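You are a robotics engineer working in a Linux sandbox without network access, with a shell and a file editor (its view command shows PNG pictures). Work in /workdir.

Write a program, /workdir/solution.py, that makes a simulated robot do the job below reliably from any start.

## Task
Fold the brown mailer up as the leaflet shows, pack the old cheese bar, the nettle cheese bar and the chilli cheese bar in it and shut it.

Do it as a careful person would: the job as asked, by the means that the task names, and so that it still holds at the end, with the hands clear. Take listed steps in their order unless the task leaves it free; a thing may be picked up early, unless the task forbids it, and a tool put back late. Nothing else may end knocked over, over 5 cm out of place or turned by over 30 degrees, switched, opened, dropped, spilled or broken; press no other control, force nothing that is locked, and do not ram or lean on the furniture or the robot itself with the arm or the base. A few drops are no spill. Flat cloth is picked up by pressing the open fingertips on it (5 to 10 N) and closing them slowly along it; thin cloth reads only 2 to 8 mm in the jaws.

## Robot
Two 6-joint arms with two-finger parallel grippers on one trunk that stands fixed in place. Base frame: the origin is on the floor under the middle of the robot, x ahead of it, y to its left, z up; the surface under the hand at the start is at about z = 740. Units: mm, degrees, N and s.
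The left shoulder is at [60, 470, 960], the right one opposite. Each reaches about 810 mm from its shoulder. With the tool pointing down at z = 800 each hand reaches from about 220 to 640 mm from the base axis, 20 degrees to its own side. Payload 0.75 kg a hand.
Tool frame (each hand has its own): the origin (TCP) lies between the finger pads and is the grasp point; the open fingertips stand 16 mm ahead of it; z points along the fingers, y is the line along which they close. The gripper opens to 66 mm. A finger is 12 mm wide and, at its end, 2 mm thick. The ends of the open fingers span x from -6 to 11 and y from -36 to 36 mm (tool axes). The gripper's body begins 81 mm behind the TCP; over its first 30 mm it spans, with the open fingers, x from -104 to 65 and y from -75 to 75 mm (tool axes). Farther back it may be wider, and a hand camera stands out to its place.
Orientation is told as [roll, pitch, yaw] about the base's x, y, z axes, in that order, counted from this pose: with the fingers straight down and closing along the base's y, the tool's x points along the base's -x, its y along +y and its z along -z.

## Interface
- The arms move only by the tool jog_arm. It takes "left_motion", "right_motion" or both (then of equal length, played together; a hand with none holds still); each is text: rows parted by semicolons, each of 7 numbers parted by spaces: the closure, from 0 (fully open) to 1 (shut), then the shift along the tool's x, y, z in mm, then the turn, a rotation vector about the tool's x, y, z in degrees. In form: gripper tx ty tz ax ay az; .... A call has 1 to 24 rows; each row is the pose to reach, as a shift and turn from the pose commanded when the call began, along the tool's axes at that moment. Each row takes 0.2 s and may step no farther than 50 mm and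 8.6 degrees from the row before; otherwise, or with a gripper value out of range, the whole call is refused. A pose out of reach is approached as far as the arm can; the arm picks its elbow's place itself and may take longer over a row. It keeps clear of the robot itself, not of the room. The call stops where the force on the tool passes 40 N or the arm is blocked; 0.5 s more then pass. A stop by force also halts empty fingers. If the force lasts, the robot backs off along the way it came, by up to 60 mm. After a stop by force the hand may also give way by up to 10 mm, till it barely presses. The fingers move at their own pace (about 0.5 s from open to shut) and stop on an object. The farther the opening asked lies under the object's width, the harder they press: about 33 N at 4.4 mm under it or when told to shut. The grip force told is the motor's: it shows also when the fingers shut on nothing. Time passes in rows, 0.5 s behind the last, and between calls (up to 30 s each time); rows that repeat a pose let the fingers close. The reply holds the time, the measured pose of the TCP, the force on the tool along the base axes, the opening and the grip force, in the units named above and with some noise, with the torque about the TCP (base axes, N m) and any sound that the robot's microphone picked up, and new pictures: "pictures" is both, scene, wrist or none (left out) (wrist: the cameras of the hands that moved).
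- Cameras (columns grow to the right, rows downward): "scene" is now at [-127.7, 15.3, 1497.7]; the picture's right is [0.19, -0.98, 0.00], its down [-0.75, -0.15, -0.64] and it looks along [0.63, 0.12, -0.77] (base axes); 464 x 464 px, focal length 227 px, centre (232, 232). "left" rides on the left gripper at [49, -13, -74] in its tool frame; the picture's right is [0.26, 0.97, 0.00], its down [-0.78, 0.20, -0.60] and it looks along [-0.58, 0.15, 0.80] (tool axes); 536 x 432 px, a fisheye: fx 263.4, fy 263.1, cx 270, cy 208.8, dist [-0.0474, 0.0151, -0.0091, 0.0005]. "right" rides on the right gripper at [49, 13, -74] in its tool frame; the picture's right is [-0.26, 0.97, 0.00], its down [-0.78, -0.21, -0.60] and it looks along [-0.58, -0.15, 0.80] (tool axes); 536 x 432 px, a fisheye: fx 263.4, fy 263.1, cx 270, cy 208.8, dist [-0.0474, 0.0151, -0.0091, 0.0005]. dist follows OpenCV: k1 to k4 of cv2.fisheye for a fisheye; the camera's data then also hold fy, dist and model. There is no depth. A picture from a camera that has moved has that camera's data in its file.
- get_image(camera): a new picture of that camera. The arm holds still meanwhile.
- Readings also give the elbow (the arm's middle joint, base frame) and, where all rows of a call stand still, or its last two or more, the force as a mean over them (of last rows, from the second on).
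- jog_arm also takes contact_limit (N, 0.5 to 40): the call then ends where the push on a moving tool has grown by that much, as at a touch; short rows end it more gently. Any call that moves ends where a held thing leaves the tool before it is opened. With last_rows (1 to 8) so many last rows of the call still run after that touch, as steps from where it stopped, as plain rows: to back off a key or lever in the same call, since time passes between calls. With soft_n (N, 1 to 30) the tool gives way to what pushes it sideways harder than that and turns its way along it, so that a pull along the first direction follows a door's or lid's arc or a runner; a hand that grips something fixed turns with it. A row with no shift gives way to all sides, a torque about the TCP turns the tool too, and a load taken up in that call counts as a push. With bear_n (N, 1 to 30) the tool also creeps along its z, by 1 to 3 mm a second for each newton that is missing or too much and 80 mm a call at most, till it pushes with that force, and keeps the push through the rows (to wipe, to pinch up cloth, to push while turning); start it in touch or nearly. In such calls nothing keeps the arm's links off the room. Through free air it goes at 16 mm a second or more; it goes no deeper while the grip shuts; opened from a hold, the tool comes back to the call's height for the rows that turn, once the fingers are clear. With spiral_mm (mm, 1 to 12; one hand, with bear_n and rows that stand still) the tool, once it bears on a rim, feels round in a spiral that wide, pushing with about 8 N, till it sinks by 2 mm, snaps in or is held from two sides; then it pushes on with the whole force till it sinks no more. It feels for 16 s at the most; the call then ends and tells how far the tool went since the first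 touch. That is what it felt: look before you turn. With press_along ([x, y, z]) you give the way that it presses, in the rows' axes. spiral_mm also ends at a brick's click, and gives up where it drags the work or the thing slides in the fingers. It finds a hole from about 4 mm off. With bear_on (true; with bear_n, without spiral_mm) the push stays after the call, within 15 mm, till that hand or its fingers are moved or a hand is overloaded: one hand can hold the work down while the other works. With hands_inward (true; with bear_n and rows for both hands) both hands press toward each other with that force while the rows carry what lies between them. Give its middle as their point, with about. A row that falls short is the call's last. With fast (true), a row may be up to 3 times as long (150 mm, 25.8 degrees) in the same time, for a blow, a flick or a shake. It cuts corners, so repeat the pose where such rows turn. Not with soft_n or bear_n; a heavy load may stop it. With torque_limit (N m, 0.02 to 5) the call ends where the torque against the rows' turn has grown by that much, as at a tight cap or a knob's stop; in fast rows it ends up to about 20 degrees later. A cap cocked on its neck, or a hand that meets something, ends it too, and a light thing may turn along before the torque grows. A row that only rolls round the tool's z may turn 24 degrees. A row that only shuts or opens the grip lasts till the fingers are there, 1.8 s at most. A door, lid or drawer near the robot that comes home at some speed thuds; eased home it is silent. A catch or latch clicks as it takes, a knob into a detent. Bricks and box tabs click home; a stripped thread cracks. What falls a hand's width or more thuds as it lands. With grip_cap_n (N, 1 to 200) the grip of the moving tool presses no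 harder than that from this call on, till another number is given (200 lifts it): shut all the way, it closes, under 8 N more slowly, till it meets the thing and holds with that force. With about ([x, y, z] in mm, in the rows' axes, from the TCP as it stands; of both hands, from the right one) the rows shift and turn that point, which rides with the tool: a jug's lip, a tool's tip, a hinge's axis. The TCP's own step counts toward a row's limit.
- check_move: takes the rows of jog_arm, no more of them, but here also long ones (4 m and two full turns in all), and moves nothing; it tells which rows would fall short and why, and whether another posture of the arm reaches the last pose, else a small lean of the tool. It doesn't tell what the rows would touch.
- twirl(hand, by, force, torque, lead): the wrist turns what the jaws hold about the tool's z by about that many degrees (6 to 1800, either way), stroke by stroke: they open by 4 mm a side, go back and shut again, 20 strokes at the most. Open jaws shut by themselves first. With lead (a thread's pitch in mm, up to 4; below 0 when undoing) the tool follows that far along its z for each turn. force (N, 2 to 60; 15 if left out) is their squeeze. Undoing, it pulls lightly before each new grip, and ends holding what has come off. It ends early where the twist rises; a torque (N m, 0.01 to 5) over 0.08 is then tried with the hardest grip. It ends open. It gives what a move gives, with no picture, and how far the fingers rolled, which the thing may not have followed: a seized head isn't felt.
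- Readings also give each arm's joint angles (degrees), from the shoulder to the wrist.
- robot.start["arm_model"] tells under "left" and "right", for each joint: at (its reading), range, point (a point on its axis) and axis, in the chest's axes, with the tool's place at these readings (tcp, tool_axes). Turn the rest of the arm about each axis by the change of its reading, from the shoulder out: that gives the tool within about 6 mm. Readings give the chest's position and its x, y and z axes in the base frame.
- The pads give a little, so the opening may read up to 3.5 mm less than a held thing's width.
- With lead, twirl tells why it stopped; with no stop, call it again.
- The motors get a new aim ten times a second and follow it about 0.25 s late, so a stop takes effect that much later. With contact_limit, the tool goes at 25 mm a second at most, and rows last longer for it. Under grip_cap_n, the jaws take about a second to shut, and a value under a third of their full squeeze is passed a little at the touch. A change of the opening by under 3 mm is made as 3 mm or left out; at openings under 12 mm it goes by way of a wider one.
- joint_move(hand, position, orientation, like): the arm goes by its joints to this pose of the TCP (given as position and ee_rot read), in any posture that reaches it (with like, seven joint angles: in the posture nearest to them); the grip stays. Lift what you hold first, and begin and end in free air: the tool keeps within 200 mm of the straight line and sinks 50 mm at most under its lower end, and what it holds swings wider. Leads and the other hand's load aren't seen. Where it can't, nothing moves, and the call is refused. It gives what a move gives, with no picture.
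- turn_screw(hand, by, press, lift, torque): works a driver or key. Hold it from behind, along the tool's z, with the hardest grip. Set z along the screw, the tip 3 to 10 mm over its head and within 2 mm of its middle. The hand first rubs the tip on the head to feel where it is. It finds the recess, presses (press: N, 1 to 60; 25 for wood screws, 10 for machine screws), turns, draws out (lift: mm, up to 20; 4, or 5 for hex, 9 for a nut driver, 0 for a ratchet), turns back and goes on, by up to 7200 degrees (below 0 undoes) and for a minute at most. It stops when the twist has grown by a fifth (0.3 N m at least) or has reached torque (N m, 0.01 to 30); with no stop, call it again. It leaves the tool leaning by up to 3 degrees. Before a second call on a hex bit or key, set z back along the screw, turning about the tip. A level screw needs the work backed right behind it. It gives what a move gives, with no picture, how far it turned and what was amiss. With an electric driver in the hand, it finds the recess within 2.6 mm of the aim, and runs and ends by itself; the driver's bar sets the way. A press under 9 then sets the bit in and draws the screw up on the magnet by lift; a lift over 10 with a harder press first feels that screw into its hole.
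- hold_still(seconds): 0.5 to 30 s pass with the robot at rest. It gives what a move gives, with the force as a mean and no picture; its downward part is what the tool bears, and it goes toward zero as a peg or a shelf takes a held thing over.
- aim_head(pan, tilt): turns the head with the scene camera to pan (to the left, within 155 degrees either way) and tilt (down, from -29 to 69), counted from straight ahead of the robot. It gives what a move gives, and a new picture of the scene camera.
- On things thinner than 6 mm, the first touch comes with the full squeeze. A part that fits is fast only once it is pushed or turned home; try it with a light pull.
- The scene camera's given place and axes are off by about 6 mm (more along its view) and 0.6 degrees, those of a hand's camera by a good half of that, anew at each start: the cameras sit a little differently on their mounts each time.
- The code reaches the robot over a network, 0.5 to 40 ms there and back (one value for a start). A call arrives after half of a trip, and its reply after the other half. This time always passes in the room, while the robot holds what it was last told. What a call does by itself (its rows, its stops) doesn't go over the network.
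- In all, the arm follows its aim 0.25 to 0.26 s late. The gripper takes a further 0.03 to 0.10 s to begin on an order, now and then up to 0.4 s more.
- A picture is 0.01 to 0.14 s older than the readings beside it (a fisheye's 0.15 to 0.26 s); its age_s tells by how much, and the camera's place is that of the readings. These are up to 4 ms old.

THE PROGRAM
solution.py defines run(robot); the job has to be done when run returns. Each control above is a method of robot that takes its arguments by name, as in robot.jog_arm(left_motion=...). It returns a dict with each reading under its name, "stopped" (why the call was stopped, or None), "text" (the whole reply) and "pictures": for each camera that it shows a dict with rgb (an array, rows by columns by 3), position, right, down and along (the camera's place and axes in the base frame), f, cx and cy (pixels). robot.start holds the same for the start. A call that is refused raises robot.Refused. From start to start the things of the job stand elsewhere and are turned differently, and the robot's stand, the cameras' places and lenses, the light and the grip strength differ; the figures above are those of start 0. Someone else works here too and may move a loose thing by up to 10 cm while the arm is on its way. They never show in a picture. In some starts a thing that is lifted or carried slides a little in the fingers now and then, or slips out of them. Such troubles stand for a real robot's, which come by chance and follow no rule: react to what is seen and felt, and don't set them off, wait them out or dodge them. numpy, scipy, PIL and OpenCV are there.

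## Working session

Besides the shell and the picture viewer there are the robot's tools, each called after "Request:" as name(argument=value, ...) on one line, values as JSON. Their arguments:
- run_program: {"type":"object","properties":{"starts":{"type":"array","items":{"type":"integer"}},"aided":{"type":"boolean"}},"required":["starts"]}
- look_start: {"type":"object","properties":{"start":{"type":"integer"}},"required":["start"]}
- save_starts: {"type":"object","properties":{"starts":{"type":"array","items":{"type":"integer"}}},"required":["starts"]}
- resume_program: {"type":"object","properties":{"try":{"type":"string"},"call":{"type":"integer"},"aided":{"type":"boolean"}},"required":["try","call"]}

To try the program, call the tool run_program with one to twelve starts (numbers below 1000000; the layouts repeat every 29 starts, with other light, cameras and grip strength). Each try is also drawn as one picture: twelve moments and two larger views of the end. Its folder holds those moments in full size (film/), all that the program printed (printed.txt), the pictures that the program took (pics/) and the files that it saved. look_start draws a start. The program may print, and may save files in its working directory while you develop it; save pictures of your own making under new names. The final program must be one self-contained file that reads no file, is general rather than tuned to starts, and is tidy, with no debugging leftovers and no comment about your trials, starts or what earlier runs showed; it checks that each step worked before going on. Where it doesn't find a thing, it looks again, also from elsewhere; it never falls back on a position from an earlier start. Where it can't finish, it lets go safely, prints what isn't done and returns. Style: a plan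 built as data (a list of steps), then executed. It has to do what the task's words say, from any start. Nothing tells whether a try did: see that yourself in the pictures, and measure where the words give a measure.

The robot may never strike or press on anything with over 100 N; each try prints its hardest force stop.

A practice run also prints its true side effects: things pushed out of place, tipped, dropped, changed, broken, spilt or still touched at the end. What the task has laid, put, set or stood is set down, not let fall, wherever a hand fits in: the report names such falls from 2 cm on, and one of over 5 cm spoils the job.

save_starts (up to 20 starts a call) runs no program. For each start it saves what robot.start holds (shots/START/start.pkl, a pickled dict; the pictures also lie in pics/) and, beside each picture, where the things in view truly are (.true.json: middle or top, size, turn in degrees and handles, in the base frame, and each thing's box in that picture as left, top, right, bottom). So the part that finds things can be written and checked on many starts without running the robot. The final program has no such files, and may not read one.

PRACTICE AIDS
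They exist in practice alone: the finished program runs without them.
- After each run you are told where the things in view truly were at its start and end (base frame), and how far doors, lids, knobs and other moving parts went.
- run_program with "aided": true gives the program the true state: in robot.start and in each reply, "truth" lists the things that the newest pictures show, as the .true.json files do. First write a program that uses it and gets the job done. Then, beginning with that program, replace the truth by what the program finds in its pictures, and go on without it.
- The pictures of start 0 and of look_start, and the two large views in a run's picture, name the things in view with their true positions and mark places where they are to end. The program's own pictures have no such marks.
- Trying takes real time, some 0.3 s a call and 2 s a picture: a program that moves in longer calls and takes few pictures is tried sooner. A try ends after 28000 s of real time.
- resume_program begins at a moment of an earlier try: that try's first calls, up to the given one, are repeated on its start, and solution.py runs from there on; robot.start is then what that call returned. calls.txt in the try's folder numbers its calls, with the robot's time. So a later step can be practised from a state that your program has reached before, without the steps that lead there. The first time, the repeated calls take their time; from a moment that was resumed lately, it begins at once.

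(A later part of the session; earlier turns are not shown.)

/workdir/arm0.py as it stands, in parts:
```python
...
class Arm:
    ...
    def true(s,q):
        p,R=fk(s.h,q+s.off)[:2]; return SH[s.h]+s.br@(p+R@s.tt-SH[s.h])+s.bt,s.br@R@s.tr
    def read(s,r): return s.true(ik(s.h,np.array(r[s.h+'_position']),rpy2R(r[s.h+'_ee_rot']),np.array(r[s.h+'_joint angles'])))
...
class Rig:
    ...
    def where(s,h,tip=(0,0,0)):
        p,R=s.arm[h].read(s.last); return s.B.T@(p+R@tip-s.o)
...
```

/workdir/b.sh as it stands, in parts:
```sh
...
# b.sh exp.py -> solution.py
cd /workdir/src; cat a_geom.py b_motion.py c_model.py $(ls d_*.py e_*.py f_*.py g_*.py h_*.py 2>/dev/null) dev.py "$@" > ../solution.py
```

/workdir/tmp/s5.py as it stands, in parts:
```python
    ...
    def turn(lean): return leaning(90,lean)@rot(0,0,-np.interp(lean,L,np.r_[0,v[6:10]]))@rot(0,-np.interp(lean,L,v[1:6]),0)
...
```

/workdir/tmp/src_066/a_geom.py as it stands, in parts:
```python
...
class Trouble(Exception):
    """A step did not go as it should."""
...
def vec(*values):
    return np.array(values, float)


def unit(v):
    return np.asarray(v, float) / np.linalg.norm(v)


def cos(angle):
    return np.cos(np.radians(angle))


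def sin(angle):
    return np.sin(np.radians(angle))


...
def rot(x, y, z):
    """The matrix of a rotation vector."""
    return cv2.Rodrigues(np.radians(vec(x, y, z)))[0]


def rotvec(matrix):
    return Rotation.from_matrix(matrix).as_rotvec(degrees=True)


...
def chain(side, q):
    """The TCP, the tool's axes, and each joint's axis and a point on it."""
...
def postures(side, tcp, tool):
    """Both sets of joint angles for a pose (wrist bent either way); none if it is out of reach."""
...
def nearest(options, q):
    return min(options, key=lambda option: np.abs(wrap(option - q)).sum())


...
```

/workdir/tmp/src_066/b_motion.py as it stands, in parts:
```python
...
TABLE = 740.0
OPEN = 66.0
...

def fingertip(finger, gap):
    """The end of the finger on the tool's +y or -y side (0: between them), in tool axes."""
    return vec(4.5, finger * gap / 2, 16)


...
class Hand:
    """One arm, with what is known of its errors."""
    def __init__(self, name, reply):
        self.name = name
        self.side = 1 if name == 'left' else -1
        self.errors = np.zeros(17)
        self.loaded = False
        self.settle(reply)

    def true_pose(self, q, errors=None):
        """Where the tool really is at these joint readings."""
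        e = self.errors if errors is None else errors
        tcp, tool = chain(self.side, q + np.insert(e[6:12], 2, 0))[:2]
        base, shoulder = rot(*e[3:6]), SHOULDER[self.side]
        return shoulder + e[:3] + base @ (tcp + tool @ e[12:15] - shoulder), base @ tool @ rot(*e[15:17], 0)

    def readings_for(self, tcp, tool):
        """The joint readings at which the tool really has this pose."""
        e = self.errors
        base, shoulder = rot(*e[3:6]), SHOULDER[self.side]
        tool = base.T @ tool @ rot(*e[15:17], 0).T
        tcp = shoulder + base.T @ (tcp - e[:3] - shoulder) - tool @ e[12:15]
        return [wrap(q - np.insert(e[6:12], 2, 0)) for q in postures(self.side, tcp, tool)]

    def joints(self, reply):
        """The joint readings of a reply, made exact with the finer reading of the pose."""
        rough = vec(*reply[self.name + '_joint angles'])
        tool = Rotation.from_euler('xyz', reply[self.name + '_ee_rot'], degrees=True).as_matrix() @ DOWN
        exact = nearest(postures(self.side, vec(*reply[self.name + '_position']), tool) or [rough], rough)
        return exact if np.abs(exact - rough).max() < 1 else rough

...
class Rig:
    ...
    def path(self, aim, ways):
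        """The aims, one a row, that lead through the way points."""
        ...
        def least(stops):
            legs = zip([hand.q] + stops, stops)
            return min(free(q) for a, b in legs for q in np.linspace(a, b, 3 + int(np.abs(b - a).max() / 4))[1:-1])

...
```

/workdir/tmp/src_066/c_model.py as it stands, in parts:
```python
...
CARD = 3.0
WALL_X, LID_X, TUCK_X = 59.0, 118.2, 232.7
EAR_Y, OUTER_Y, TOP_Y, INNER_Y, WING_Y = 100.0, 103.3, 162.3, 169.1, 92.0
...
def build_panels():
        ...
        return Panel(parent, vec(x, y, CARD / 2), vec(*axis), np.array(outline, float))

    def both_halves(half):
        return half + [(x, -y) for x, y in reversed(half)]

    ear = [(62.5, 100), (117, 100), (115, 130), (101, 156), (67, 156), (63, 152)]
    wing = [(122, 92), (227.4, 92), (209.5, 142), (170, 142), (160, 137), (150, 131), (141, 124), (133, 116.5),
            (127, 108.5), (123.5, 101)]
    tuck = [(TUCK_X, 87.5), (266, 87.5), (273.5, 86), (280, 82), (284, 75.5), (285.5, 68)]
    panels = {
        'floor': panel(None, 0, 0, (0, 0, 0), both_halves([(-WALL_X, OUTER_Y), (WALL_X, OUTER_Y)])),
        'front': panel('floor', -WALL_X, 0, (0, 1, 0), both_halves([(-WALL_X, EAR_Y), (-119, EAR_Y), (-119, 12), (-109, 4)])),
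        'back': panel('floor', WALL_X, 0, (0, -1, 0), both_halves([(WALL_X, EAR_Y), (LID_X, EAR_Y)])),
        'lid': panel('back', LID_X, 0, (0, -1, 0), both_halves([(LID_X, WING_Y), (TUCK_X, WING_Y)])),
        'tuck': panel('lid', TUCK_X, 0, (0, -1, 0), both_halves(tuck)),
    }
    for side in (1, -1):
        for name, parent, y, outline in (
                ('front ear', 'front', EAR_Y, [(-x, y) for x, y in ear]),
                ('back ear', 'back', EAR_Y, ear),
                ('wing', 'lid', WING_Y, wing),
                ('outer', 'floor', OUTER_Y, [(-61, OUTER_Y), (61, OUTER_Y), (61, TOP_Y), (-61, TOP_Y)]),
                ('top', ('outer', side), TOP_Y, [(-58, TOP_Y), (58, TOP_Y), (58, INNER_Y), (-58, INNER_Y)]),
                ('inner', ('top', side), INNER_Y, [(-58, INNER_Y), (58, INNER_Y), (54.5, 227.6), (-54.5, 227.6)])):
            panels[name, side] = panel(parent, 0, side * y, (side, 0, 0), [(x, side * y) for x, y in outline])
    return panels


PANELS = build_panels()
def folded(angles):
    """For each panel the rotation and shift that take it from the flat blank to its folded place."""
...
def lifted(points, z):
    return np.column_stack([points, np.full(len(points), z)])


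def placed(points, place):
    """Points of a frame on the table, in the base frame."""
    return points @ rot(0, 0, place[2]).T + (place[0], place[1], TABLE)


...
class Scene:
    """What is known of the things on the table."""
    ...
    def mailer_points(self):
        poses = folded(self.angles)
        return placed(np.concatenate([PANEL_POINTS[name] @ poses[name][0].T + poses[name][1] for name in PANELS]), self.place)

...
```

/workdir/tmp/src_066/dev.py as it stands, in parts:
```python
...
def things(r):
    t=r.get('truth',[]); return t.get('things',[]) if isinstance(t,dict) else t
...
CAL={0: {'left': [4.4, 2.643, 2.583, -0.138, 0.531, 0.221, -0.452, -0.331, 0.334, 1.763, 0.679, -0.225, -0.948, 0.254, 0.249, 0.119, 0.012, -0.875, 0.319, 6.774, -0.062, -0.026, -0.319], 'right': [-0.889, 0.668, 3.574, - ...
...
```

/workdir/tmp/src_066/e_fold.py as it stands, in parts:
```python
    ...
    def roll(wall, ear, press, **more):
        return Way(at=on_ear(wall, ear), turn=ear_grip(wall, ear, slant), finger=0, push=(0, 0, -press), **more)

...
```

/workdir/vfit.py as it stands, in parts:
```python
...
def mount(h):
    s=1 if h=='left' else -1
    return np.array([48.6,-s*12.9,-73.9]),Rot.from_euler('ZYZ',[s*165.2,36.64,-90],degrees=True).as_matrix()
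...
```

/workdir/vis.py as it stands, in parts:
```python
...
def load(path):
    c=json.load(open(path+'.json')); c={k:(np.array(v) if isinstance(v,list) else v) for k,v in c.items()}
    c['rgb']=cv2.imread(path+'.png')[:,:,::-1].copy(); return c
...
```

```bash
cd /workdir; cat > src/d_vision.py <<'E'
# ---------------------------------------------------------------- pictures

CARD_TINT = 0.15        # how much redder than blue the card is, beside the table's grey


def camera_pose(picture):
    return vec(*picture['position']), Rotation.from_matrix(np.column_stack([picture[k] for k in ('right', 'down', 'along')])).as_matrix()


def sample(image, pixels, order=1):
    return map_coordinates(image, [pixels[..., 1], pixels[..., 0]], order=order, cval=0)


class View:
    """A picture with its colours balanced on the table, and the place of its camera."""

    def __init__(self, picture, pose=None, gap=None, mount=None):
        self.position, self.axes = pose or camera_pose(picture)
        self.focal, self.centre = vec(picture['f'], picture.get('fy', picture['f'])), vec(picture['cx'], picture['cy'])
        self.warp = np.array([*picture['dist'][::-1], 1]) if 'dist' in picture else None
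        rgb = cv2.GaussianBlur(picture['rgb'].astype(np.float32), (0, 0), 0.7)
        pixels = np.dstack(np.meshgrid(np.arange(rgb.shape[1]), np.arange(rgb.shape[0])))
        clear = np.zeros(rgb.shape[:2], np.uint8)
        clear[3:-3, 3:-3] = 1
        if mount is not None:
            clear[np.linalg.norm(pixels - self.centre, axis=2) > 258] = 0
            for shape in finger_shapes(gap):
                cv2.fillPoly(clear, [self.project(shape, mount).round().astype(np.int32)], 0)
            clear = cv2.erode(clear, np.ones((9, 9)))
        ground = self.on_level(pixels[::4, ::4], TABLE)
        colours = rgb[::4, ::4][(np.abs(ground[..., :2] - (480, 0)) < (220, 520)).all(2) & (clear[::4, ::4] > 0)]
        if len(colours) < 200:
            raise Trouble('a camera does not see the table')
        colours = colours[colours.sum(1) > 0.5 * np.percentile(colours.sum(1), 95)]
        warmth = (colours[:, 0] - colours[:, 2]) / colours.sum(1)
        self.rgb = rgb / np.median(colours[np.abs(warmth - np.percentile(warmth, 8)) < 0.03], 0)
        red, green, blue = np.moveaxis(self.rgb, 2, 0)
        self.light, self.warm = self.rgb.mean(2), red - blue
        self.tint = self.warm / (3 * self.light + 0.01)
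        hue = (green - blue) / np.maximum(self.warm, 0.01)
        self.clear = (clear > 0).astype(np.float32)
        self.card = ((self.tint > CARD_TINT / 2) & (self.tint < 2.2 * CARD_TINT) & (np.abs(hue - 0.5) < 0.2) & (self.light > 0.25)) * self.clear
        self.vote = np.where(self.card > 0, 1, -1.0 * (self.light > 0.5) * (self.tint < CARD_TINT / 2) * self.clear).astype(np.float32)

    def project(self, points, pose=None):
        position, axes = pose or (self.position, self.axes)
        local = (points - position) @ axes
        if self.warp is None:
            return self.centre + self.focal * local[..., :2] / np.maximum(local[..., 2:], 1)
        off = np.hypot(local[..., :1], local[..., 1:2]) + 1e-9
        angle = np.minimum(np.arctan2(off, local[..., 2:]), 1.6)
        return self.centre + self.focal * local[..., :2] * angle * np.polyval(self.warp, angle ** 2) / off

    def rays(self, pixels, axes=None):
        flat = (pixels - self.centre) / self.focal
        off = np.linalg.norm(flat, axis=-1, keepdims=True) + 1e-9
        angle = np.arctan(off) if self.warp is None else off
        for _ in range(0 if self.warp is None else 6):
            angle = np.minimum(off / np.polyval(self.warp, angle ** 2), 1.6)
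        return np.concatenate([np.sin(angle) * flat / off, np.cos(angle)], -1) @ (self.axes if axes is None else axes).T

    def on_level(self, pixels, z):
        """Where the rays of some pixels meet a level plane."""
        rays = self.rays(pixels)
        return self.position + rays * (z - self.position[2]) / np.minimum(rays[..., 2:], -1e-3)


def finger_shapes(gap):
    """Outlines, in tool axes, that together cover the fingers."""
    corners = np.array([(10, 0, 16), (-1, 0, 16), (19, 25, -34), (19, 3, -34), (-18, 25, -34), (-18, 3, -34), (33, 28, -48), (33, 4, -48),
                        (-27, 28, -56), (-27, 5, -56), (22, 28, -72), (22, 4, -72), (-24, 4, -75), (-24, 28, -75)]) + (0, gap / 2, 0)
    return [np.concatenate([np.linspace(p, q, 6) for p, q in ((a, b), (b, tip), (tip, a))]) * (1, side, 1)
            for side in (1, -1) for a, b in itertools.combinations(corners, 2) for tip in corners[:2]]


def find_mount(view, light, mount):
    """Where a camera really sits on its hand, from the outline of the open fingertips."""
    points, along = [], []
    for side in (1, -1):
        outer, inner = vec(9.67, side * 33.17, 16.06), vec(-0.74, side * 33.17, 16.06)
        for start, way, low, high, count, sign in ((outer, vec(0.18, side * 0.5, -1), 2.5, 22, 10, 1), (inner, vec(1, 0, 0), 2.6, 7.8, 5, 1),
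                                                   (inner, vec(-0.34, side * 0.09, -1), 4, 35, 10, -1)):
            points += [start + way * step for step in np.linspace(low, high, count)]
            along += [way * side * sign] * count
    points, along = np.array(points), np.array(along)

    def pose(change):
        return mount[0] + change[:3], mount[1] @ rot(*change[3:])

    change = np.zeros(6)
    for width in (14, 6, 3, 2):
        pixels = view.project(points, pose(change))
        normals = (view.project(points + along / 10, pose(change)) - pixels)[:, ::-1] * (1, -1)
        normals /= np.linalg.norm(normals, axis=1, keepdims=True)
        line = pixels[:, None] + normals[:, None] * np.arange(-width, width + 0.1, 0.25)[:, None]
        profile = sample(light, line)
        profile *= np.sign(np.mean(profile[:, -1] - profile[:, 0]))
        step = np.gradient(profile, axis=1).argmax(1)
        found = line[np.arange(len(line)), step]
        good = (profile[:, -1] - profile[:, 0] > 0.2) & (step > 0) & (step < line.shape[1] - 1)
        change = least_squares(lambda c: np.append(((view.project(points, pose(c)) - found) * normals).sum(1)[good],
                                                   0.4 * c / (3, 3, 3, 0.3, 0.3, 0.3)), change, loss='soft_l1', f_scale=0.3).x
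    return pose(change)


# ---------------------------------------------------------------- finding the mailer

def rim(outline, step, margin=0.0):
    """Points along an outline and the outward normal at each."""
    sense = np.sign(cv2.contourArea(outline.astype(np.float32), oriented=True))
    points, normals = [], []
    for a, b in zip(outline, np.roll(outline, -1, 0)):
        count = max(1, round(np.linalg.norm(b - a) / step))
        points += [a + (b - a) * (k + margin) / count for k in range(count)]
        normals += [sense * unit(b - a)[::-1] * (1, -1)] * count
    return np.array(points), np.array(normals)


def blank_map():
    """Which panel each square millimetre of the flat blank belongs to."""
    labels = np.full((600, 600), -1, np.int16)
    for index, panel in enumerate(PANELS.values()):
        cv2.fillPoly(labels, [((panel.outline[:, ::-1] + 300) * 8).round().astype(np.int32)], index, shift=3)
    return labels


NAMES = list(PANELS)
BLANK_MAP = blank_map()
RIMS = [rim(panel.outline, 3.5, 0.5) for panel in PANELS.values()]
EDGE_PANEL = np.concatenate([np.full(len(points), index) for index, (points, _) in enumerate(RIMS)])
EDGE_POINT = lifted(np.concatenate([points for points, _ in RIMS]), CARD / 2)
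EDGE_NORMAL = lifted(np.concatenate([normals for _, normals in RIMS]), 0)
SHAPES = [lifted(rim(panel.outline, 35)[0], CARD / 2) for panel in PANELS.values()]


class Fit:
    """The mailer's place and creases, and small changes of the cameras' poses, made to agree with some views."""

    def __init__(self, views, place, angles, place_doubt, angle_doubts, camera_doubt):
        self.views = views
        self.prior = np.concatenate([place, [angles.get(name, 0) for name in NAMES], np.zeros(6 * len(views))])
        self.doubt = np.concatenate([np.multiply(place_doubt, (1, 1, 0.4)), [angle_doubts.get(name, 0) for name in NAMES],
                                     np.tile(np.repeat(camera_doubt, 3), len(views))])
        self.values, self.free = self.prior.copy(), np.flatnonzero(self.doubt)
        self.match, self.seen, self.information = 0, 0, None

    @property
    def place(self):
        return self.values[:3].copy()

    @property
    def angles(self):
        return dict(zip(NAMES, self.values[3:]))

    def poses(self, values):
        """The turns and shifts of the panels and the poses of the cameras, all in the mailer's frame."""
        panels = folded(dict(zip(NAMES, values[3:])))
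        frame, origin = rot(0, 0, values[2]), vec(*values[:2], TABLE)
        cameras = [(frame.T @ (view.position + change[:3] - origin), frame.T @ rot(*change[3:]) @ view.axes)
                   for view, change in zip(self.views, values[3 + len(NAMES):].reshape(-1, 6))]
        return np.array([panels[name][0] for name in NAMES]), np.array([panels[name][1] for name in NAMES]), cameras

    def overlap(self, values):
        """How much card, less how much of other things, the views show where the mailer is taken to be."""
        turns, shifts, cameras = self.poses(values)
        shapes = [shape @ turn.T + shift for shape, turn, shift in zip(SHAPES, turns, shifts)]
        total, ends = 0, np.cumsum([len(shape) for shape in shapes])[:-1]
        for view, camera in zip(self.views, cameras):
            mask = np.zeros(view.vote.shape, np.uint8)
            for pixels in np.split((view.project(np.concatenate(shapes), camera) * 8).astype(np.int32), ends):
                cv2.fillPoly(mask, [pixels], 1, shift=3)
            total += cv2.mean(view.vote, mask)[0] * cv2.countNonZero(mask)
        return total

    def search(self, scales=(0.6, 0.3, 0.15, 0.07), least=1.0):
        """Climb to the best overlap, in what is doubted by more than the least."""
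        def score(values):
            return self.overlap(values) - 10 * np.sum(((values - self.prior)[self.free] / self.doubt[self.free]) ** 2)

        best = score(self.values)
        for scale in scales:
            for _ in range(10):
                before = best
                for index, sign in itertools.product(np.flatnonzero(self.doubt > least), (1, -1)):
                    trial = self.values.copy()
                    trial[index] += sign * scale * self.doubt[index]
                    rating = score(trial)
                    if rating > best:
                        best, self.values = rating, trial
                if best == before:
                    break
        return best

    @staticmethod
    def depth(turns, shifts, origin, rays):
        """How far each ray goes till it meets the mailer."""
        starts = np.einsum('pi,pij->pj', origin - shifts, turns)[:, None]
        ways = rays @ turns
        length = (CARD / 2 - starts[..., 2]) / (ways[..., 2] + 1e-9)
        cells = np.clip(starts[..., :2] + length[..., None] * ways[..., :2] + 300.5, 0, 599).astype(int)
        hit = (BLANK_MAP[cells[..., 0], cells[..., 1]] == np.arange(len(NAMES))[:, None]) & (length > 0)
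        return np.where(hit, length, np.inf).min(0)

    def edges(self, view, turns, shifts, camera, chosen=slice(None)):
        """The edge points in sight: their panels, places in the blank, pixels, outward normals, and the depth behind them."""
        panel, point, normal = EDGE_PANEL[chosen], EDGE_POINT[chosen], EDGE_NORMAL[chosen]
        centre = np.einsum('nij,nj->ni', turns[panel], point) + shifts[panel]
        face, out = turns[panel][:, :, 2], np.einsum('nij,nj->ni', turns[panel], normal)
        sight = centre - camera[0]
        across = np.cross(sight, np.cross(face, out))
        across *= np.sign((across * out).sum(1, keepdims=True)) / np.linalg.norm(across, axis=1, keepdims=True)
        rise = np.sign((across * face).sum(1, keepdims=True)) * CARD / 2
        pixels = view.project(centre + rise * face, camera)
        along = view.project(centre + rise * face + np.cross(face, out) / 10, camera) - pixels
        normals = along[:, ::-1] * (1, -1) / (np.linalg.norm(along, axis=1, keepdims=True) + 1e-9)
        normals *= np.sign(((view.project(centre + rise * face + across / 10, camera) - pixels) * normals).sum(1, keepdims=True))
        behind = np.min([self.depth(turns, shifts, camera[0], view.rays(pixels + step * normals, camera[1])) for step in (1.5, 4)], 0)
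        behind -= np.linalg.norm(sight, axis=1)
        keep = (behind > 6) & (sample(view.clear, pixels, 0) > 0)
        return panel[keep], (point + rise * (0, 0, 1))[keep], pixels[keep], normals[keep], behind[keep]

    def refine(self, widths=(8, 4, 2.5, 2)):
        """Bring the mailer's outline onto the edges between card and other things."""
        for width in widths:
            turns, shifts, cameras = self.poses(self.values)
            matches, self.seen = [], 0
            for view, camera in zip(self.views, cameras):
                panel, point, pixels, normals, behind = self.edges(view, turns, shifts, camera)
                line = pixels[:, None] + normals[:, None] * np.arange(-width, width + 0.1, 0.25)[:, None]
                slope = -4 * np.gradient(sample(view.warm, line), axis=1) * sample(view.clear, line, 0)
                step = slope.argmax(1)
                found = line[np.arange(len(line)), step]
                outer = np.isinf(behind) & (sample(view.light, pixels + 4 * normals) > 0.45) & (sample(view.light, pixels - 4 * normals) > 0.25)
                good = outer & (slope.max(1) > 0.035) & (step > 0) & (step < line.shape[1] - 1)
                good &= (sample(view.card, found - 3 * normals, 0) > 0) & (sample(view.tint, found + 3 * normals) < CARD_TINT / 2)
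                matches.append((panel[good], point[good], found[good], normals[good]))
                self.seen += outer.sum()

            def misses(free):
                values = self.values.copy()
                values[self.free] = free
                turns, shifts, cameras = self.poses(values)
                apart = [((view.project(np.einsum('nij,nj->ni', turns[panel], point) + shifts[panel], camera) - found) * normals).sum(1)
                         for view, camera, (panel, point, found, normals) in zip(self.views, cameras, matches)]
                soft = max(0.6, width / 4)
                apart = np.concatenate(apart)
                return np.append(np.sign(apart) * soft * np.sqrt(np.log1p((apart / soft) ** 2)) / 1.5,
                                 (free - self.prior[self.free]) / self.doubt[self.free])

            result = least_squares(misses, self.values[self.free], x_scale=self.doubt[self.free], max_nfev=12)
            self.values[self.free], self.information = result.x, result.jac.T @ result.jac
            self.match = np.sum(np.abs(result.fun[:-len(self.free)]) < 0.55) / max(self.seen, 1)
        return self

    def scan(self, name, low, high):
        """Turn a flap through a range of angles, and leave it where its edges show best."""
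        index, ratings = NAMES.index(name), []
        angles = np.arange(low, high, 1.5)
        for angle in angles:
            self.values[3 + index] = angle
            turns, shifts, cameras = self.poses(self.values)
            rating = 0
            for view, camera in zip(self.views, cameras):
                pixels, normals = self.edges(view, turns, shifts, camera, EDGE_PANEL == index)[2:4]
                line = pixels[:, None] + normals[:, None] * np.arange(-2, 2.1)[:, None]
                shade = np.abs(np.diff(np.log(sample(view.light, line) + 0.1))) + 2 * np.abs(np.diff(sample(view.tint, line)))
                inside = sample(view.card, pixels - 4 * normals, 0)
                rating += np.sum(np.minimum(shade @ (0.5, 1, 1, 0.5) / 0.2, 1) * inside - 0.4)
            ratings.append(rating)
        self.values[3 + index] = angles[np.argmax(ratings)]
        return angles, ratings


def find_mailer(view, angles):
    """Search the whole table for the mailer, bent as it is taken to be."""
    pixels = np.argwhere(view.card > 0)[:, ::-1]
    ground = view.on_level(pixels, TABLE)
    mask = np.zeros(view.card.shape, np.uint8)
    mask[tuple(pixels[(np.abs(ground[:, :2] - (400, 0)) < (300, 500)).all(1)].T[::-1])] = 1
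    count, _, stats, middles = cv2.connectedComponentsWithStats(cv2.morphologyEx(mask, cv2.MORPH_CLOSE, np.ones((5, 5))))
    if count < 2:
        raise Trouble('the mailer is not in sight')
    body = Scene(vec(0, 0, 0), angles).mailer_points().mean(0)
    middle = view.on_level(middles[1 + stats[1:, cv2.CC_STAT_AREA].argmax()], body[2])
    fits = [Fit([view], vec(*(middle - rot(0, 0, yaw) @ body)[:2], yaw), angles, 50, {}, (0, 0)) for yaw in range(-180, 180, 30)]
    return max(fits, key=lambda fit: fit.search((0.4, 0.2, 0.1, 0.04))).place


E
python3 - <<'E'
s=open('/workdir/src/c_model.py').read()
s=s.replace("[(-58, INNER_Y), (58, INNER_Y), (54.5, 227.6), (-54.5, 227.6)])):","[(-58, INNER_Y), (58, INNER_Y)] + foot + [(-x, y) for x, y in reversed(foot)])):")
s=s.replace("    tuck = [(TUCK_X","    foot = [(54.5, 227.6), (43, 227.6), (41, 230.5), (23, 230.5), (21, 227.6)]\n    tuck = [(TUCK_X")
open('/workdir/src/c_model.py','w').write(s)
E
cat > vt.py <<'E'
"""vision test helpers"""
import pickle, json, time, sys
exec(''.join(open('/workdir/src/'+f).read() for f in ('a_geom.py','b_motion.py','c_model.py','d_vision.py')))
import os
for _f in ('d_world.py',):
    if os.path.exists('/workdir/src/'+_f): exec(open('/workdir/src/'+_f).read())
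exec(open('/workdir/src/dev.py').read())
np.set_printoptions(precision=2,suppress=True,linewidth=200)
def overlay(fit,scale=1):
    out=[]; turns,shifts,cams=fit.poses(fit.values)
    for v,c in zip(fit.views,cams):
        im=np.clip(v.rgb[:,:,::-1]*150,0,255).astype(np.uint8); im[v.clear==0]//=2; im=cv2.resize(im,None,fx=scale,fy=scale,interpolation=cv2.INTER_CUBIC)
        p,pt,px,n,b=fit.edges(v,turns,shifts,c)
        for u,bb in zip(px,b): cv2.circle(im,tuple((((u+.5)*scale-.5)*8).astype(int)),5,(0,0,255) if np.isinf(bb) else (255,0,0),-1,cv2.LINE_AA,3)
        if v.warp is not None: im=im[::-1,::-1]
        c_=np.zeros((int(464*scale),int(536*scale),3),np.uint8); c_[:im.shape[0],:im.shape[1]]=im; out.append(c_)
    return out
def sheet(ims,cols,path='/workdir/tmp/a.png',scale=1):
    ims=list(ims)
    while len(ims)%cols: ims.append(ims[0]*0)
    im=np.vstack([np.hstack(ims[i:i+cols]) for i in range(0,len(ims),cols)]); cv2.imwrite(path,cv2.resize(im,None,fx=scale,fy=scale,interpolation=cv2.INTER_AREA))
def shot(s):
    r=pickle.load(open(f'/workdir/shots/{s}/start.pkl','rb')); T={}
    for cam in ('scene','left','right'):
        t=json.load(open(f'/workdir/shots/{s}/pics/000_{cam}.true.json')); T.update({x['name']:x for x in (t['things'] if isinstance(t,dict) else t)})
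    return r,T
E
cat > tmp/t1.py <<'E'
exec(open('/workdir/vt.py').read())
for s in range(29):
    r,T=shot(s); m=T['brown mailer']; t=time.time(); v=View(r['pictures']['scene']); p=find_mailer(v,{}); f=Fit([v],p,{},10,{},(0,0)).refine((3,2))
    print(s,p-(*m['centre'][:2],m['yaw']+90),f.place-(*m['centre'][:2],m['yaw']+90),'%.2f %d %.1fs'%(f.match,f.seen,time.time()-t))
print(r['pictures']['left']['right'].tolist(),r['pictures']['left']['position'].tolist())
for s in range(4):
    r,T=shot(s); h=Hand('left',r); tcp,tool=chain(1,h.q)[:2]; p,R=camera_pose(r['pictures']['left']); print(tool.T@(p-tcp),Rotation.from_matrix(tool.T@R).as_euler('ZYZ',degrees=True),r['pictures']['left']['f'])
E
python3 tmp/t1.py
```

```text
0 [10.57 10.53  0.  ] [10.1  11.36 -0.32] 0.86 389 0.5s
1 [-2.27  7.09 -1.  ] [-0.76  5.21 -0.47] 0.97 379 0.4s
2 [-12.36   2.4    0.2 ] [-11.25   2.32  -0.14] 0.89 386 0.4s
3 [6.86 0.6  0.4 ] [4.64 0.72 0.58] 0.84 460 0.4s
4 [-2.94 -6.67 -0.2 ] [-1.19 -6.63 -0.12] 0.94 425 0.4s
5 [-0.77 16.04  0.  ] [-0.29 17.28 -0.48] 0.69 439 0.4s
6 [-1.61 -7.46  0.  ] [-1.12 -6.17 -0.87] 0.94 443 0.3s
7 [1.69 1.47 0.  ] [5.83 1.64 0.11] 0.98 369 0.5s
8 [ -0.51 -11.62   0.  ] [  0.8  -13.07   0.3 ] 0.84 421 0.5s
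9 [7.99 5.98 1.  ] [3.97 8.05 0.78] 0.68 468 0.4s
10 [ 6.74  2.94 -0.8 ] [ 6.4   3.64 -0.53] 0.89 442 0.4s
11 [-12.    9.   -1.2] [-9.54  7.14 -0.73] 0.90 467 0.4s
12 [-7.45 -7.39  0.  ] [-9.74 -5.7  -0.66] 0.69 464 0.4s
13 [-8.11  8.69 -0.6 ] [-7.28  9.4  -0.33] 0.86 390 0.4s
14 [16.52  4.    0.2 ] [15.77  4.89 -0.13] 0.89 398 0.4s
15 [8.89 3.29 0.  ] [ 9.6   0.52 -0.47] 0.80 398 0.3s
16 [11.24 -2.86  0.  ] [10.1  -5.72  0.78] 0.82 443 0.3s
17 [-1.32  2.95 -1.4 ] [-2.63  2.79 -0.67] 0.95 399 0.3s
18 [14.12 18.11  0.  ] [14.53 16.68  0.16] 0.88 463 0.3s
19 [10.25 18.62 -1.  ] [12.08 17.74 -0.64] 0.99 427 0.3s
20 [11.97  0.44 -0.8 ] [12.29  0.19 -0.35] 0.92 403 0.4s
21 [ 8.9  -0.77 -0.2 ] [ 9.44 -2.25  0.46] 0.83 404 0.4s
22 [ 3.09 -0.95  1.2 ] [4.22 0.23 0.97] 0.96 411 0.4s
23 [ 2.14 -3.22  0.  ] [ 2.94 -1.79 -1.  ] 0.90 400 0.3s
24 [-0.54 -0.98 -0.8 ] [ 1.09 -0.34 -0.26] 0.99 439 0.3s
25 [14.44 -6.51  0.  ] [12.54 -6.65 -0.67] 0.83 446 0.4s
26 [ 3.63 18.59 -0.8 ] [ 6.27 18.25 -0.76] 0.92 349 0.4s
27 [  4.84 -13.5    0.  ] [  2.59 -12.72   0.3 ] 0.71 468 0.4s
28 [11.83  5.06  0.  ] [12.04  6.04 -0.34] 0.92 367 0.3s
[-0.2539, 0.9672, 0.0071] [297.3, 336.7, 1073.5]
[ 48.45 -13.66 -74.29] [164.98  36.67 -89.84] 263.4
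[ 48.38 -13.68 -74.09] [165.03  36.6  -89.8 ] 263.4
[ 49.22 -12.72 -74.26] [165.19  36.58 -89.91] 263.4
[ 48.9  -13.36 -74.14] [165.25  36.68 -90.06] 263.4
```

```bash
cd /workdir; cat > src/d_world.py <<'E'
# ---------------------------------------------------------------- learning the arms' errors

def hand_view(hand, picture):
    return View(picture, hand.camera(hand.readings_in(picture)), hand.mount)


def calibrate(pictures, place):
    """Fit each arm's errors to its pictures of the flat blank.  Returns the blank's place and the share of pictures that agree."""
    sightings = []
    for hand, shots in pictures.items():
        views = [hand_view(hand, picture) for picture in shots]
        hand.mount = find_mount(views[0], np.mean([view.light for view in views], 0), MOUNT[hand.side])
        for picture in shots:
            fit = Fit([hand_view(hand, picture)], place, {}, 0, {}, (18, 4))
            fit.search()
            fit.refine((10, 6, 3, 2))
            if fit.match > 0.7 and fit.seen > 60:
                doubt = np.linalg.inv(fit.information) + np.diag(np.repeat((0.4, 0.08), 3) ** 2)
                sightings.append((hand, hand.readings_in(picture), fit.poses(fit.values)[2][0], np.linalg.cholesky(np.linalg.inv(doubt)).T))
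    if min(sum(sighting[0] is hand for sighting in sightings) for hand in pictures) < 4:
        return place, 0

    def misses(values):
        errors, frame = dict(zip(pictures, values[3:].reshape(2, -1))), rot(0, 0, values[2])
        apart = []
        for hand, q, (position, axes), weight in sightings:
            told, told_axes = hand.camera(q, errors[hand])
            apart.append(weight @ np.append(placed(position, values[:3]) - told, rotvec(frame @ axes @ told_axes.T)))
        return np.append(apart, (values - prior) / doubts)

    prior, doubts = np.concatenate([place, USUAL_ERRORS, USUAL_ERRORS]), np.concatenate([(30, 30, 5), ERROR_DOUBTS, ERROR_DOUBTS])
    values = least_squares(misses, prior, x_scale=doubts).x
    result = least_squares(misses, values, x_scale=doubts, loss='cauchy', f_scale=2.5)
    for hand, errors in zip(pictures, result.x[3:].reshape(2, -1)):
        hand.errors = errors
    agreeing = np.linalg.norm(result.fun[:6 * len(sightings)].reshape(-1, 6), axis=1) < 7
    global LAST; LAST = result.fun[:6 * len(sightings)].reshape(-1, 6)
    return result.x[:3], agreeing.sum() / sum(map(len, pictures.values()))


E
python3 - <<'E'
s=open('/workdir/src/b_motion.py').read()
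s=s.replace('''        self.errors = np.zeros(17)
''','''        self.errors, self.mount = USUAL_ERRORS, MOUNT[self.side]
''')
s=s.replace('''    def readings_for(self''','''    def camera(self, q, errors=None):
        """Where the hand's camera really is at these joint readings."""
        tcp, tool = self.true_pose(q, errors)
        return tcp + tool @ self.mount[0], tool @ self.mount[1]

    def readings_in(self, picture):
        """The joint readings at which a picture was taken."""
        position, axes = camera_pose(picture)
        tool = axes @ MOUNT[self.side][1].T
        return nearest(postures(self.side, position - tool @ MOUNT[self.side][0], tool), picture.get('like', self.q))

    def readings_for(self''')
s=s.replace('''

def fingertip(finger, gap):''','''MOUNT = {side: (vec(48.6, -side * 12.9, -73.9), rot(0, 0, side * 165.2) @ rot(0, 36.64, 0) @ rot(0, 0, -90)) for side in (1, -1)}

# An arm's errors: shift and turn of its shoulder, offsets of its six joints, shift and tilt of its tool.
USUAL_ERRORS = vec(0, 0, 2.5, 0, 0.5, 0, 0, 0, 0, 0, 0, 0, -0.85, 0.25, -0.4, 0, 0)
ERROR_DOUBTS = vec(3, 3, 3, 0.7, 0.7, 0.7, 1, 1, 1, 3, 3, 5, 0.7, 0.7, 0.7, 0.3, 0.3)


def fingertip(finger, gap):''',1)
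open('/workdir/src/b_motion.py','w').write(s)
s=open('/workdir/src/d_vision.py').read()
s=s.replace("pose=None, gap=None, mount=None","pose=None, mount=None").replace("finger_shapes(gap):\n                cv2","FINGER_SHAPES:\n                cv2")
s=s.replace('''def finger_shapes(gap):
    """Outlines, in tool axes, that together cover the fingers."""''','''def finger_shapes():
    """Outlines, in tool axes, that together cover the open fingers."""''').replace("+ (0, gap / 2, 0)\n    return [np.conc","+ (0, OPEN / 2, 0)\n    return [np.conc")
s=s.replace("for tip in corners[:2]]\n","for tip in corners[:2]]\n\n\nFINGER_SHAPES = finger_shapes()\n")
open('/workdir/src/d_vision.py','w').write(s)
E
cat > tmp/t2.py <<'E'
exec(open('/workdir/vt.py').read())
for st in (0,19):
    tr,log,sc=pickle.load(open(f'runs/009_start{st}/cal.pkl','rb')); r,T=shot(st); m=T['brown mailer']
    p0=find_mailer(View(r['pictures']['scene']),{})
    ref={n:Hand(n,r) for n in ('left','right')}
    for n,h in ref.items(): h.errors=np.array(CAL[st][n][:17])+np.eye(17)[2]*3
    for sub in (slice(None),slice(0,None,3),slice(1,None,3),slice(2,None,3)):
        H={n:Hand(n,r) for n in ('left','right')}; P={h:[dict(c,like=vec(*rr[n+'_joint angles'])) for nn,rr,c,_ in log if nn==n][sub] for n,h in H.items()}
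        t=time.time(); p,ok=calibrate(P,p0); print(st,p-(*m['centre'][:2],m['yaw']+90),'%.2f'%ok,'%.1fs'%(time.time()-t),np.sqrt((LAST**2).mean(0)))
        for n,h in H.items():
            d=[]
            for nn,rr,c,_ in log:
                if nn==n:
                    q=vec(*rr[n+'_joint angles']); a=h.true_pose(q); b=ref[n].true_pose(q)
                    d.append(rot(0,0,-p[2])@(a[0]+a[1]@fingertip(0,0)-(*p[:2],0))-rot(0,0,-m['yaw']-90)@(b[0]+b[1]@fingertip(0,0)-(*m['centre'][:2],0)))
            print('   ',n,np.mean(d,0),np.std(d,0),h.mount[0]-MOUNT[h.side][0],np.array(CAL[st][n][17:20]))
E
python3 tmp/t2.py
```

```text
0 [-2.26 -0.68  0.23] 0.90 17.2s [0.58 0.93 0.84 0.88 0.9  0.95]
    left [ 0.31  0.82 -0.53] [0.35 0.31 0.18] [-0.88  0.25  6.71] [-0.88  0.32  6.77]
    right [-0.02 -0.97 -0.35] [0.15 0.14 0.19] [ 3.45  2.16 -1.09] [ 3.47  2.19 -1.04]
0 [-2.6  -0.92  0.14] 0.94 5.3s [0.58 0.44 0.65 0.79 0.99 0.71]
    left [ 0.28  0.92 -0.39] [0.47 0.38 0.29] [-0.92  0.31  6.64] [-0.88  0.32  6.77]
    right [-0.18 -1.09 -0.23] [0.21 0.36 0.15] [ 3.47  2.19 -1.03] [ 3.47  2.19 -1.04]
0 [-2.3  -0.37  0.24] 0.83 5.6s [0.33 1.06 0.49 0.93 0.79 0.84]
    left [ 0.27  0.73 -0.64] [0.32 0.29 0.26] [-0.98  0.26  6.73] [-0.88  0.32  6.77]
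    right [ 0.06 -1.24 -0.46] [0.26 0.2  0.32] [ 3.44  2.13 -1.11] [ 3.47  2.19 -1.04]
0 [-1.16 -0.55  0.35] 0.94 5.5s [0.59 0.95 0.75 0.59 0.62 1.05]
    left [ 0.37  0.62 -0.84] [0.29 0.23 0.23] [-0.92  0.38  6.62] [-0.88  0.32  6.77]
    right [-0.1  -0.37 -0.37] [0.28 0.27 0.2 ] [ 3.45  2.22 -1.05] [ 3.47  2.19 -1.04]
19 [-3.05 -1.62 -0.54] 0.96 16.1s [0.71 0.94 0.69 0.82 0.75 0.95]
    left [-0.02  0.23 -0.08] [0.12 0.15 0.09] [ 0.15 -1.07 -1.12] [ 0.15 -1.1  -1.13]
    right [-0.06 -0.65 -0.36] [0.16 0.24 0.1 ] [-1.46  2.2  -4.67] [-1.52  2.41 -4.5 ]
19 [-3.21 -2.1  -0.64] 0.89 5.9s [0.56 0.73 0.63 0.53 0.87 0.95]
    left [-0.29  0.56  0.03] [0.24 0.32 0.14] [ 0.16 -1.04 -1.08] [ 0.15 -1.1  -1.13]
    right [-0.04 -0.74 -0.49] [0.2  0.38 0.18] [-1.47  2.23 -4.63] [-1.52  2.41 -4.5 ]
19 [-3.31 -1.04 -0.48] 1.00 5.8s [0.55 0.57 0.54 0.75 0.6  0.93]
    left [ 0.28 -0.08 -0.17] [0.09 0.15 0.1 ] [ 0.18 -0.94 -1.14] [ 0.15 -1.1  -1.13]
    right [-0.22 -0.72 -0.21] [0.13 0.2  0.1 ] [-1.48  2.3  -4.59] [-1.52  2.41 -4.5 ]
19 [-2.52 -1.93 -0.67] 1.00 4.8s [0.62 0.96 0.79 0.94 0.79 1.06]
    left [ 0.06  0.33 -0.15] [0.27 0.38 0.33] [ 0.19 -1.11 -1.08] [ 0.15 -1.1  -1.13]
    right [ 0.17 -0.6  -0.38] [0.22 0.33 0.26] [-1.52  2.21 -4.61] [-1.52  2.41 -4.5 ]
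```

```bash
cd /workdir; ls -la src
cat tmp/lay.py | head -30; python3 - <<'E'
exec(open('/workdir/vt.py').read())
for s in range(29):
    r,T=shot(s); f=lambda n:'%4d,%4d,%4d'%(*T[n]['centre'][:2],T[n]['yaw']) if n in T else '?'
    m=T['brown mailer']
    print('%2d'%s,'M%4d,%4d,%3d'%(*m['centre'][:2],m['yaw']+90),'|',f('old cheese bar'),'|',f('nettle cheese bar'),'|',f('chilli cheese bar'),'| L',np.round(r['left_position']).astype(int),'R',np.round(r['right_position']).astype(int),r['head pan, tilt'],int(r['pictures']['scene']['f']))
E
```

```text
total 100
drwxr-xr-x 2 agent agent  4096 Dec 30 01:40 .
drwxr-xr-x 8 agent agent  4096 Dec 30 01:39 ..
-rw-r--r-- 1 agent agent  4955 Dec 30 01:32 a_geom.py
-rw-r--r-- 1 agent agent 15938 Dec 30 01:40 b_motion.py
-rw-r--r-- 1 agent agent  5006 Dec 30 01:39 c_model.py
-rw-r--r-- 1 agent agent 16672 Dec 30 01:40 d_vision.py
-rw-r--r-- 1 agent agent  2213 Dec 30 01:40 d_world.py
-rw-r--r-- 1 agent agent  4034 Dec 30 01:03 dev.py
-rw-r--r-- 1 agent agent 11740 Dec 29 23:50 e_fold.py
-rw-r--r-- 1 agent agent  3204 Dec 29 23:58 f_pack.py
-rw-r--r-- 1 agent agent  4495 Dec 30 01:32 g_close.py
-rw-r--r-- 1 agent agent   519 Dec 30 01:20 x1.py
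-rw-r--r-- 1 agent agent   582 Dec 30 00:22 x2.py
import json,glob,numpy as np
for s in range(29):
    T={}
    for f in glob.glob('shots/%d/pics/*.true.json'%s)+glob.glob('shots/%d/*.true.json'%s):
        d=json.load(open(f)); d=d.get('things',d) if isinstance(d,dict) else d
        for t in d: T[t['name']]=t
    if s==0: print([k for k in T if not k.startswith('brown mailer ')], T['old cheese bar'])
    m=T['brown mailer']; o='%2d M(%d,%d,%d)'%(s,*m['centre'][:2],m['yaw']+90)
    for n in ('old','nettle','chilli'):
        t=T.get(n+' cheese bar')
        if not t: o+='  %s ?'%n; continue
        c=np.array(t['centre'][:2]); sh=np.array([60,470*np.sign(c[1])]); d=sh-c
        o+='  %s(%d,%d,%d) d%d a%d'%(n[0],*c,(t['yaw']+90)%180-90,np.hypot(*d),abs((np.degrees(np.arctan2(d[1],d[0]))-t['yaw']+90)%180-90))
    print(o)
 0 M 294,  18, 12 |  312, 483,  85 |  341, 338, -34 |  487,-175, -15 | L [ 333  252 1064] R [ 289   -6 1060] [11.0, 50.0] 227
 1 M 366,  64,-11 |  452, 477, 127 |  376, 352, -40 |  532,-184, -60 | L [ 320  336 1069] R [ 285  -44 1047] [15.6, 60.3] 210
 2 M 306,  81, -7 |  346, 413, -37 |  569, 349,  44 |  462,-246, 104 | L [ 419  310 1047] R [ 284  -48 1052] [10.5, 59.5] 224
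 3 M 324, -38, -2 |  474, 174, 117 |  381, 240,  75 |  524,-335, 174 | L [ 320  148 1019] R [ 376 -177  984] [-0.7, 43.8] 199
 4 M 369, -18,-27 |  357, 320,-145 |  590, 206,-164 |  488,-354, -33 | L [ 305  179 1074] R [ 338 -100 1004] [2.2, 45.1] 230
 5 M 252,   9,  6 |  403, 258, 100 |  379, 394, -50 |  295,-309,-134 | L [ 385  271 1012] R [ 341  -88 1022] [7.0, 56.8] 193
 6 M 378,  -1, 32 |  444, 382,-126 |  663, 161, -60 |  584,-268, -58 | L [ 364  205 1005] R [ 330 -123 1022] [8.7, 61.9] 188
 7 M 374,  99,-26 |  374, 410, 154 |  506, 431, 176 |  487,-292, 177 | L [470 372 992] R [351 -26 984] [8.2, 58.8] 219
 8 M 311,  98,  6 |  471, 290,  21 |  474, 440,  74 |  297,-243,  12 | L [ 350  327 1059] R [350 -38 980] [11.3, 60.3] 215
 9 M 274,-137, 23 |  424, 118, -15 |  600, 226,-173 |  443,-387, 146 | L [344  72 968] R [ 416 -315 1072] [-13.3, 55.9] 223
10 M 357, -19,-26 |  373, 386,  15 |  326, 252,  20 |  382,-373, 150 | L [ 376  182 1013] R [ 325 -135  996] [-3.3, 56.6] 211
11 M 342, -30, 16 |  581, 212, 157 |  538, 345, -44 |  528,-352,-137 | L [ 316  157 1025] R [ 378 -174  987] [-3.0, 48.0] 196
12 M 259,-102, -6 |  441, 177,-132 |  337, 247,  65 |  308,-491,-114 | L [ 346   65 1021] R [ 376 -251 1075] [-13.0, 64.1] 238
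13 M 322,  71, -9 |  532, 283,-118 |  473, 463, 139 |  505,-195, -75 | L [ 334  251 1035] R [ 348  -59 1009] [2.2, 57.2] 180
14 M 367, -11, 29 |  332, 313,-113 |  554, 374, 123 |  502,-305, -75 | L [ 316  159 1067] R [ 282  -64 1047] [3.4, 64.8] 182
15 M 295, -10,-26 |  346, 326,-134 |  491, 204, -67 |  444,-336,-125 | L [365 202 996] R [ 280  -67 1031] [2.6, 46.0] 186
16 M 322,  -2, 30 |  296, 419, -27 |  514, 237,  11 |  487,-246,   4 | L [465 297 973] R [341 -87 978] [11.1, 48.5] 241
17 M 355,  78,-27 |  330, 357,-112 |  595, 220,  50 |  431,-345, 142 | L [ 475  358 1010] R [348 -52 981] [-3.3, 60.2] 191
18 M 339, -81,-22 |  521, 151,  89 |  410, 226,-131 |  314,-443,   0 | L [ 282   62 1060] R [ 377 -237  968] [-8.3, 51.0] 195
19 M 370,  39, -5 |  411, 369,-141 |  654, 180, -92 |  436,-393, 121 | L [ 389  229 1010] R [ 327 -131 1055] [1.3, 47.4] 227
20 M 349,  52,-40 |  326, 443,  44 |  490, 349,  94 |  375,-298, 103 | L [ 421  312 1035] R [ 286  -37 1064] [4.7, 60.1] 190
21 M 287,  14,  1 |  375, 402, 161 |  563, 276, 154 |  437,-252, 133 | L [ 342  241 1065] R [ 342  -84 1002] [3.9, 49.9] 226
22 M 353,  81,-10 |  450, 474,  86 |  560, 316, 177 |  532,-158,  78 | L [ 429  367 1036] R [349 -51 974] [5.7, 62.7] 199
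23 M 331, -40,-20 |  501, 209,  53 |  565, 427, 161 |  316,-383, 159 | L [396 214 976] R [339 -95 995] [-5.0, 45.3] 190
24 M 348, -67,  6 |  296, 201, 179 |  315, 361,-142 |  440,-398, -36 | L [ 318  153 1032] R [ 315 -159 1041] [-2.9, 65.6] 209
25 M 321, -53,-16 |  398, 216, 112 |  301, 350,  75 |  443,-408,-170 | L [379 175 968] R [ 370 -190  972] [-0.9, 62.9] 215
26 M 289, 158, -8 |  540, 314,-146 |  526, 469,  80 |  480,-303, -83 | L [ 389  403 1041] R [ 286  -33 1053] [5.7, 56.6] 214
27 M 282, -78,-20 |  533, 317,-171 |  339, 312, 156 |  351,-342,  39 | L [322 144 998] R [ 370 -192  972] [-4.2, 61.7] 220
28 M 326,  60,-14 |  480, 418,-174 |  326, 435,  44 |  524,-285,-145 | L [345 349 999] R [ 288  -14 1046] [9.3, 60.0] 185
```

```bash
cd /workdir; cat > tmp/t3.py <<'E'
exec(open('/workdir/vt.py').read())
out=[]
for s in (0,1,3,7,12,13,18,22,24,26,27,16):
    r,T=shot(s); v=View(r['pictures']['scene'])
    X,Y=np.meshgrid(np.arange(1000,180,-3.),np.arange(700,-700,-3.),indexing='ij')
    px=v.project(np.dstack([X,Y,X*0+TABLE])).astype(np.float32)
    im=np.clip(cv2.remap(v.rgb,px[...,0],px[...,1],cv2.INTER_LINEAR)[:,:,::-1]*160,0,255).astype(np.uint8); L=cv2.remap(v.light,px[...,0],px[...,1],cv2.INTER_LINEAR)
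    im[L>1.2]=(255,160,160)
    for x in range(200,1000,100): cv2.line(im,(0,(1000-x)//3),(10,(1000-x)//3),(0,255,255)); 
    cv2.putText(im,str(s),(14,14),0,.5,(0,255,255)); out.append(im)
sheet(out,3)
E
python3 tmp/t3.py
```

```text
(no output)
```

View /workdir/tmp/a.png

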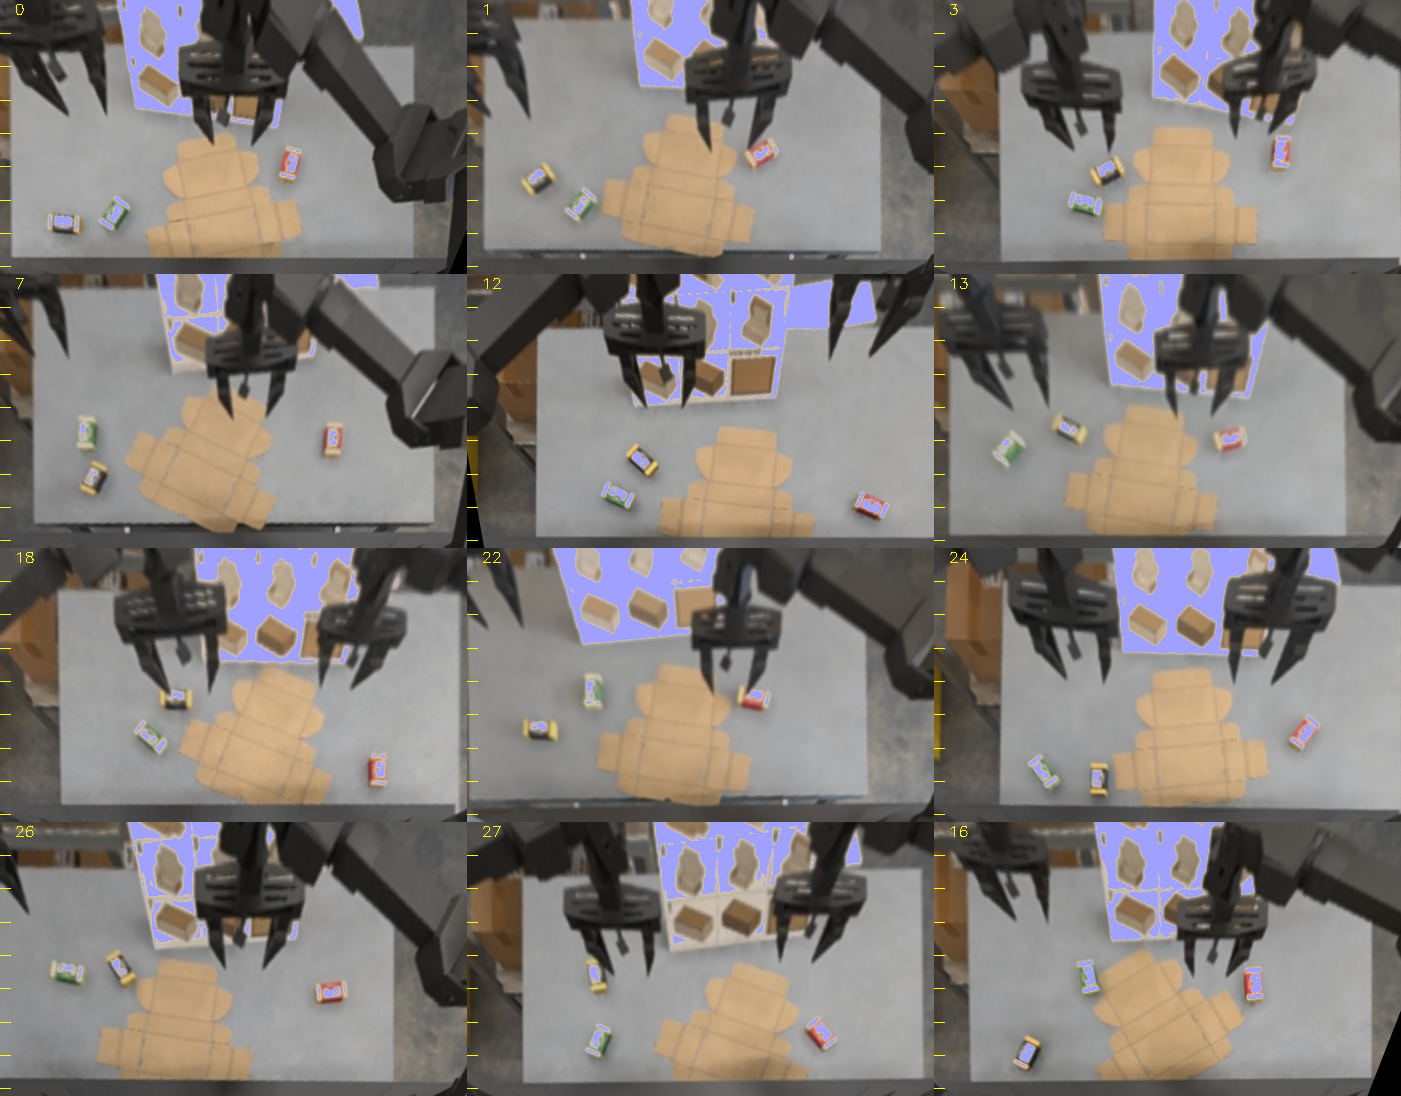

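```bash
cd /workdir; cat > tmp/t4.py <<'E'
exec(open('/workdir/vt.py').read())
rows=[]
for n in ('old','nettle','chilli'):
    row=[]
    for s in range(29):
        r,T=shot(s); b=T.get(n+' cheese bar')
        for cam in ('left','right'):
            h=Hand(cam,r); v=hand_view(h,r['pictures'][cam]) if len(row)<8 else None
            if v is None or b is None: continue
            U,V=np.meshgrid(np.arange(-75,75,.75),np.arange(-60,60,.75))
            px=v.project(placed(np.dstack([U,V,U*0+18]),(*b['centre'][:2],b['yaw']))).astype(np.float32)
            if sample(v.clear,px[30:-30,30:-30]).min()<1 or np.linalg.norm(v.position-b['centre'])>420: continue
            im=cv2.remap(v.rgb,px[...,0],px[...,1],cv2.INTER_CUBIC); row.append(np.clip(im[:,:,::-1]*150,0,255).astype(np.uint8))
    while len(row)<8: row.append(np.zeros((160,200,3),np.uint8))
    rows+=row[:8]
sheet(rows,8)
E
python3 tmp/t4.py
```

```text
(no output)
```

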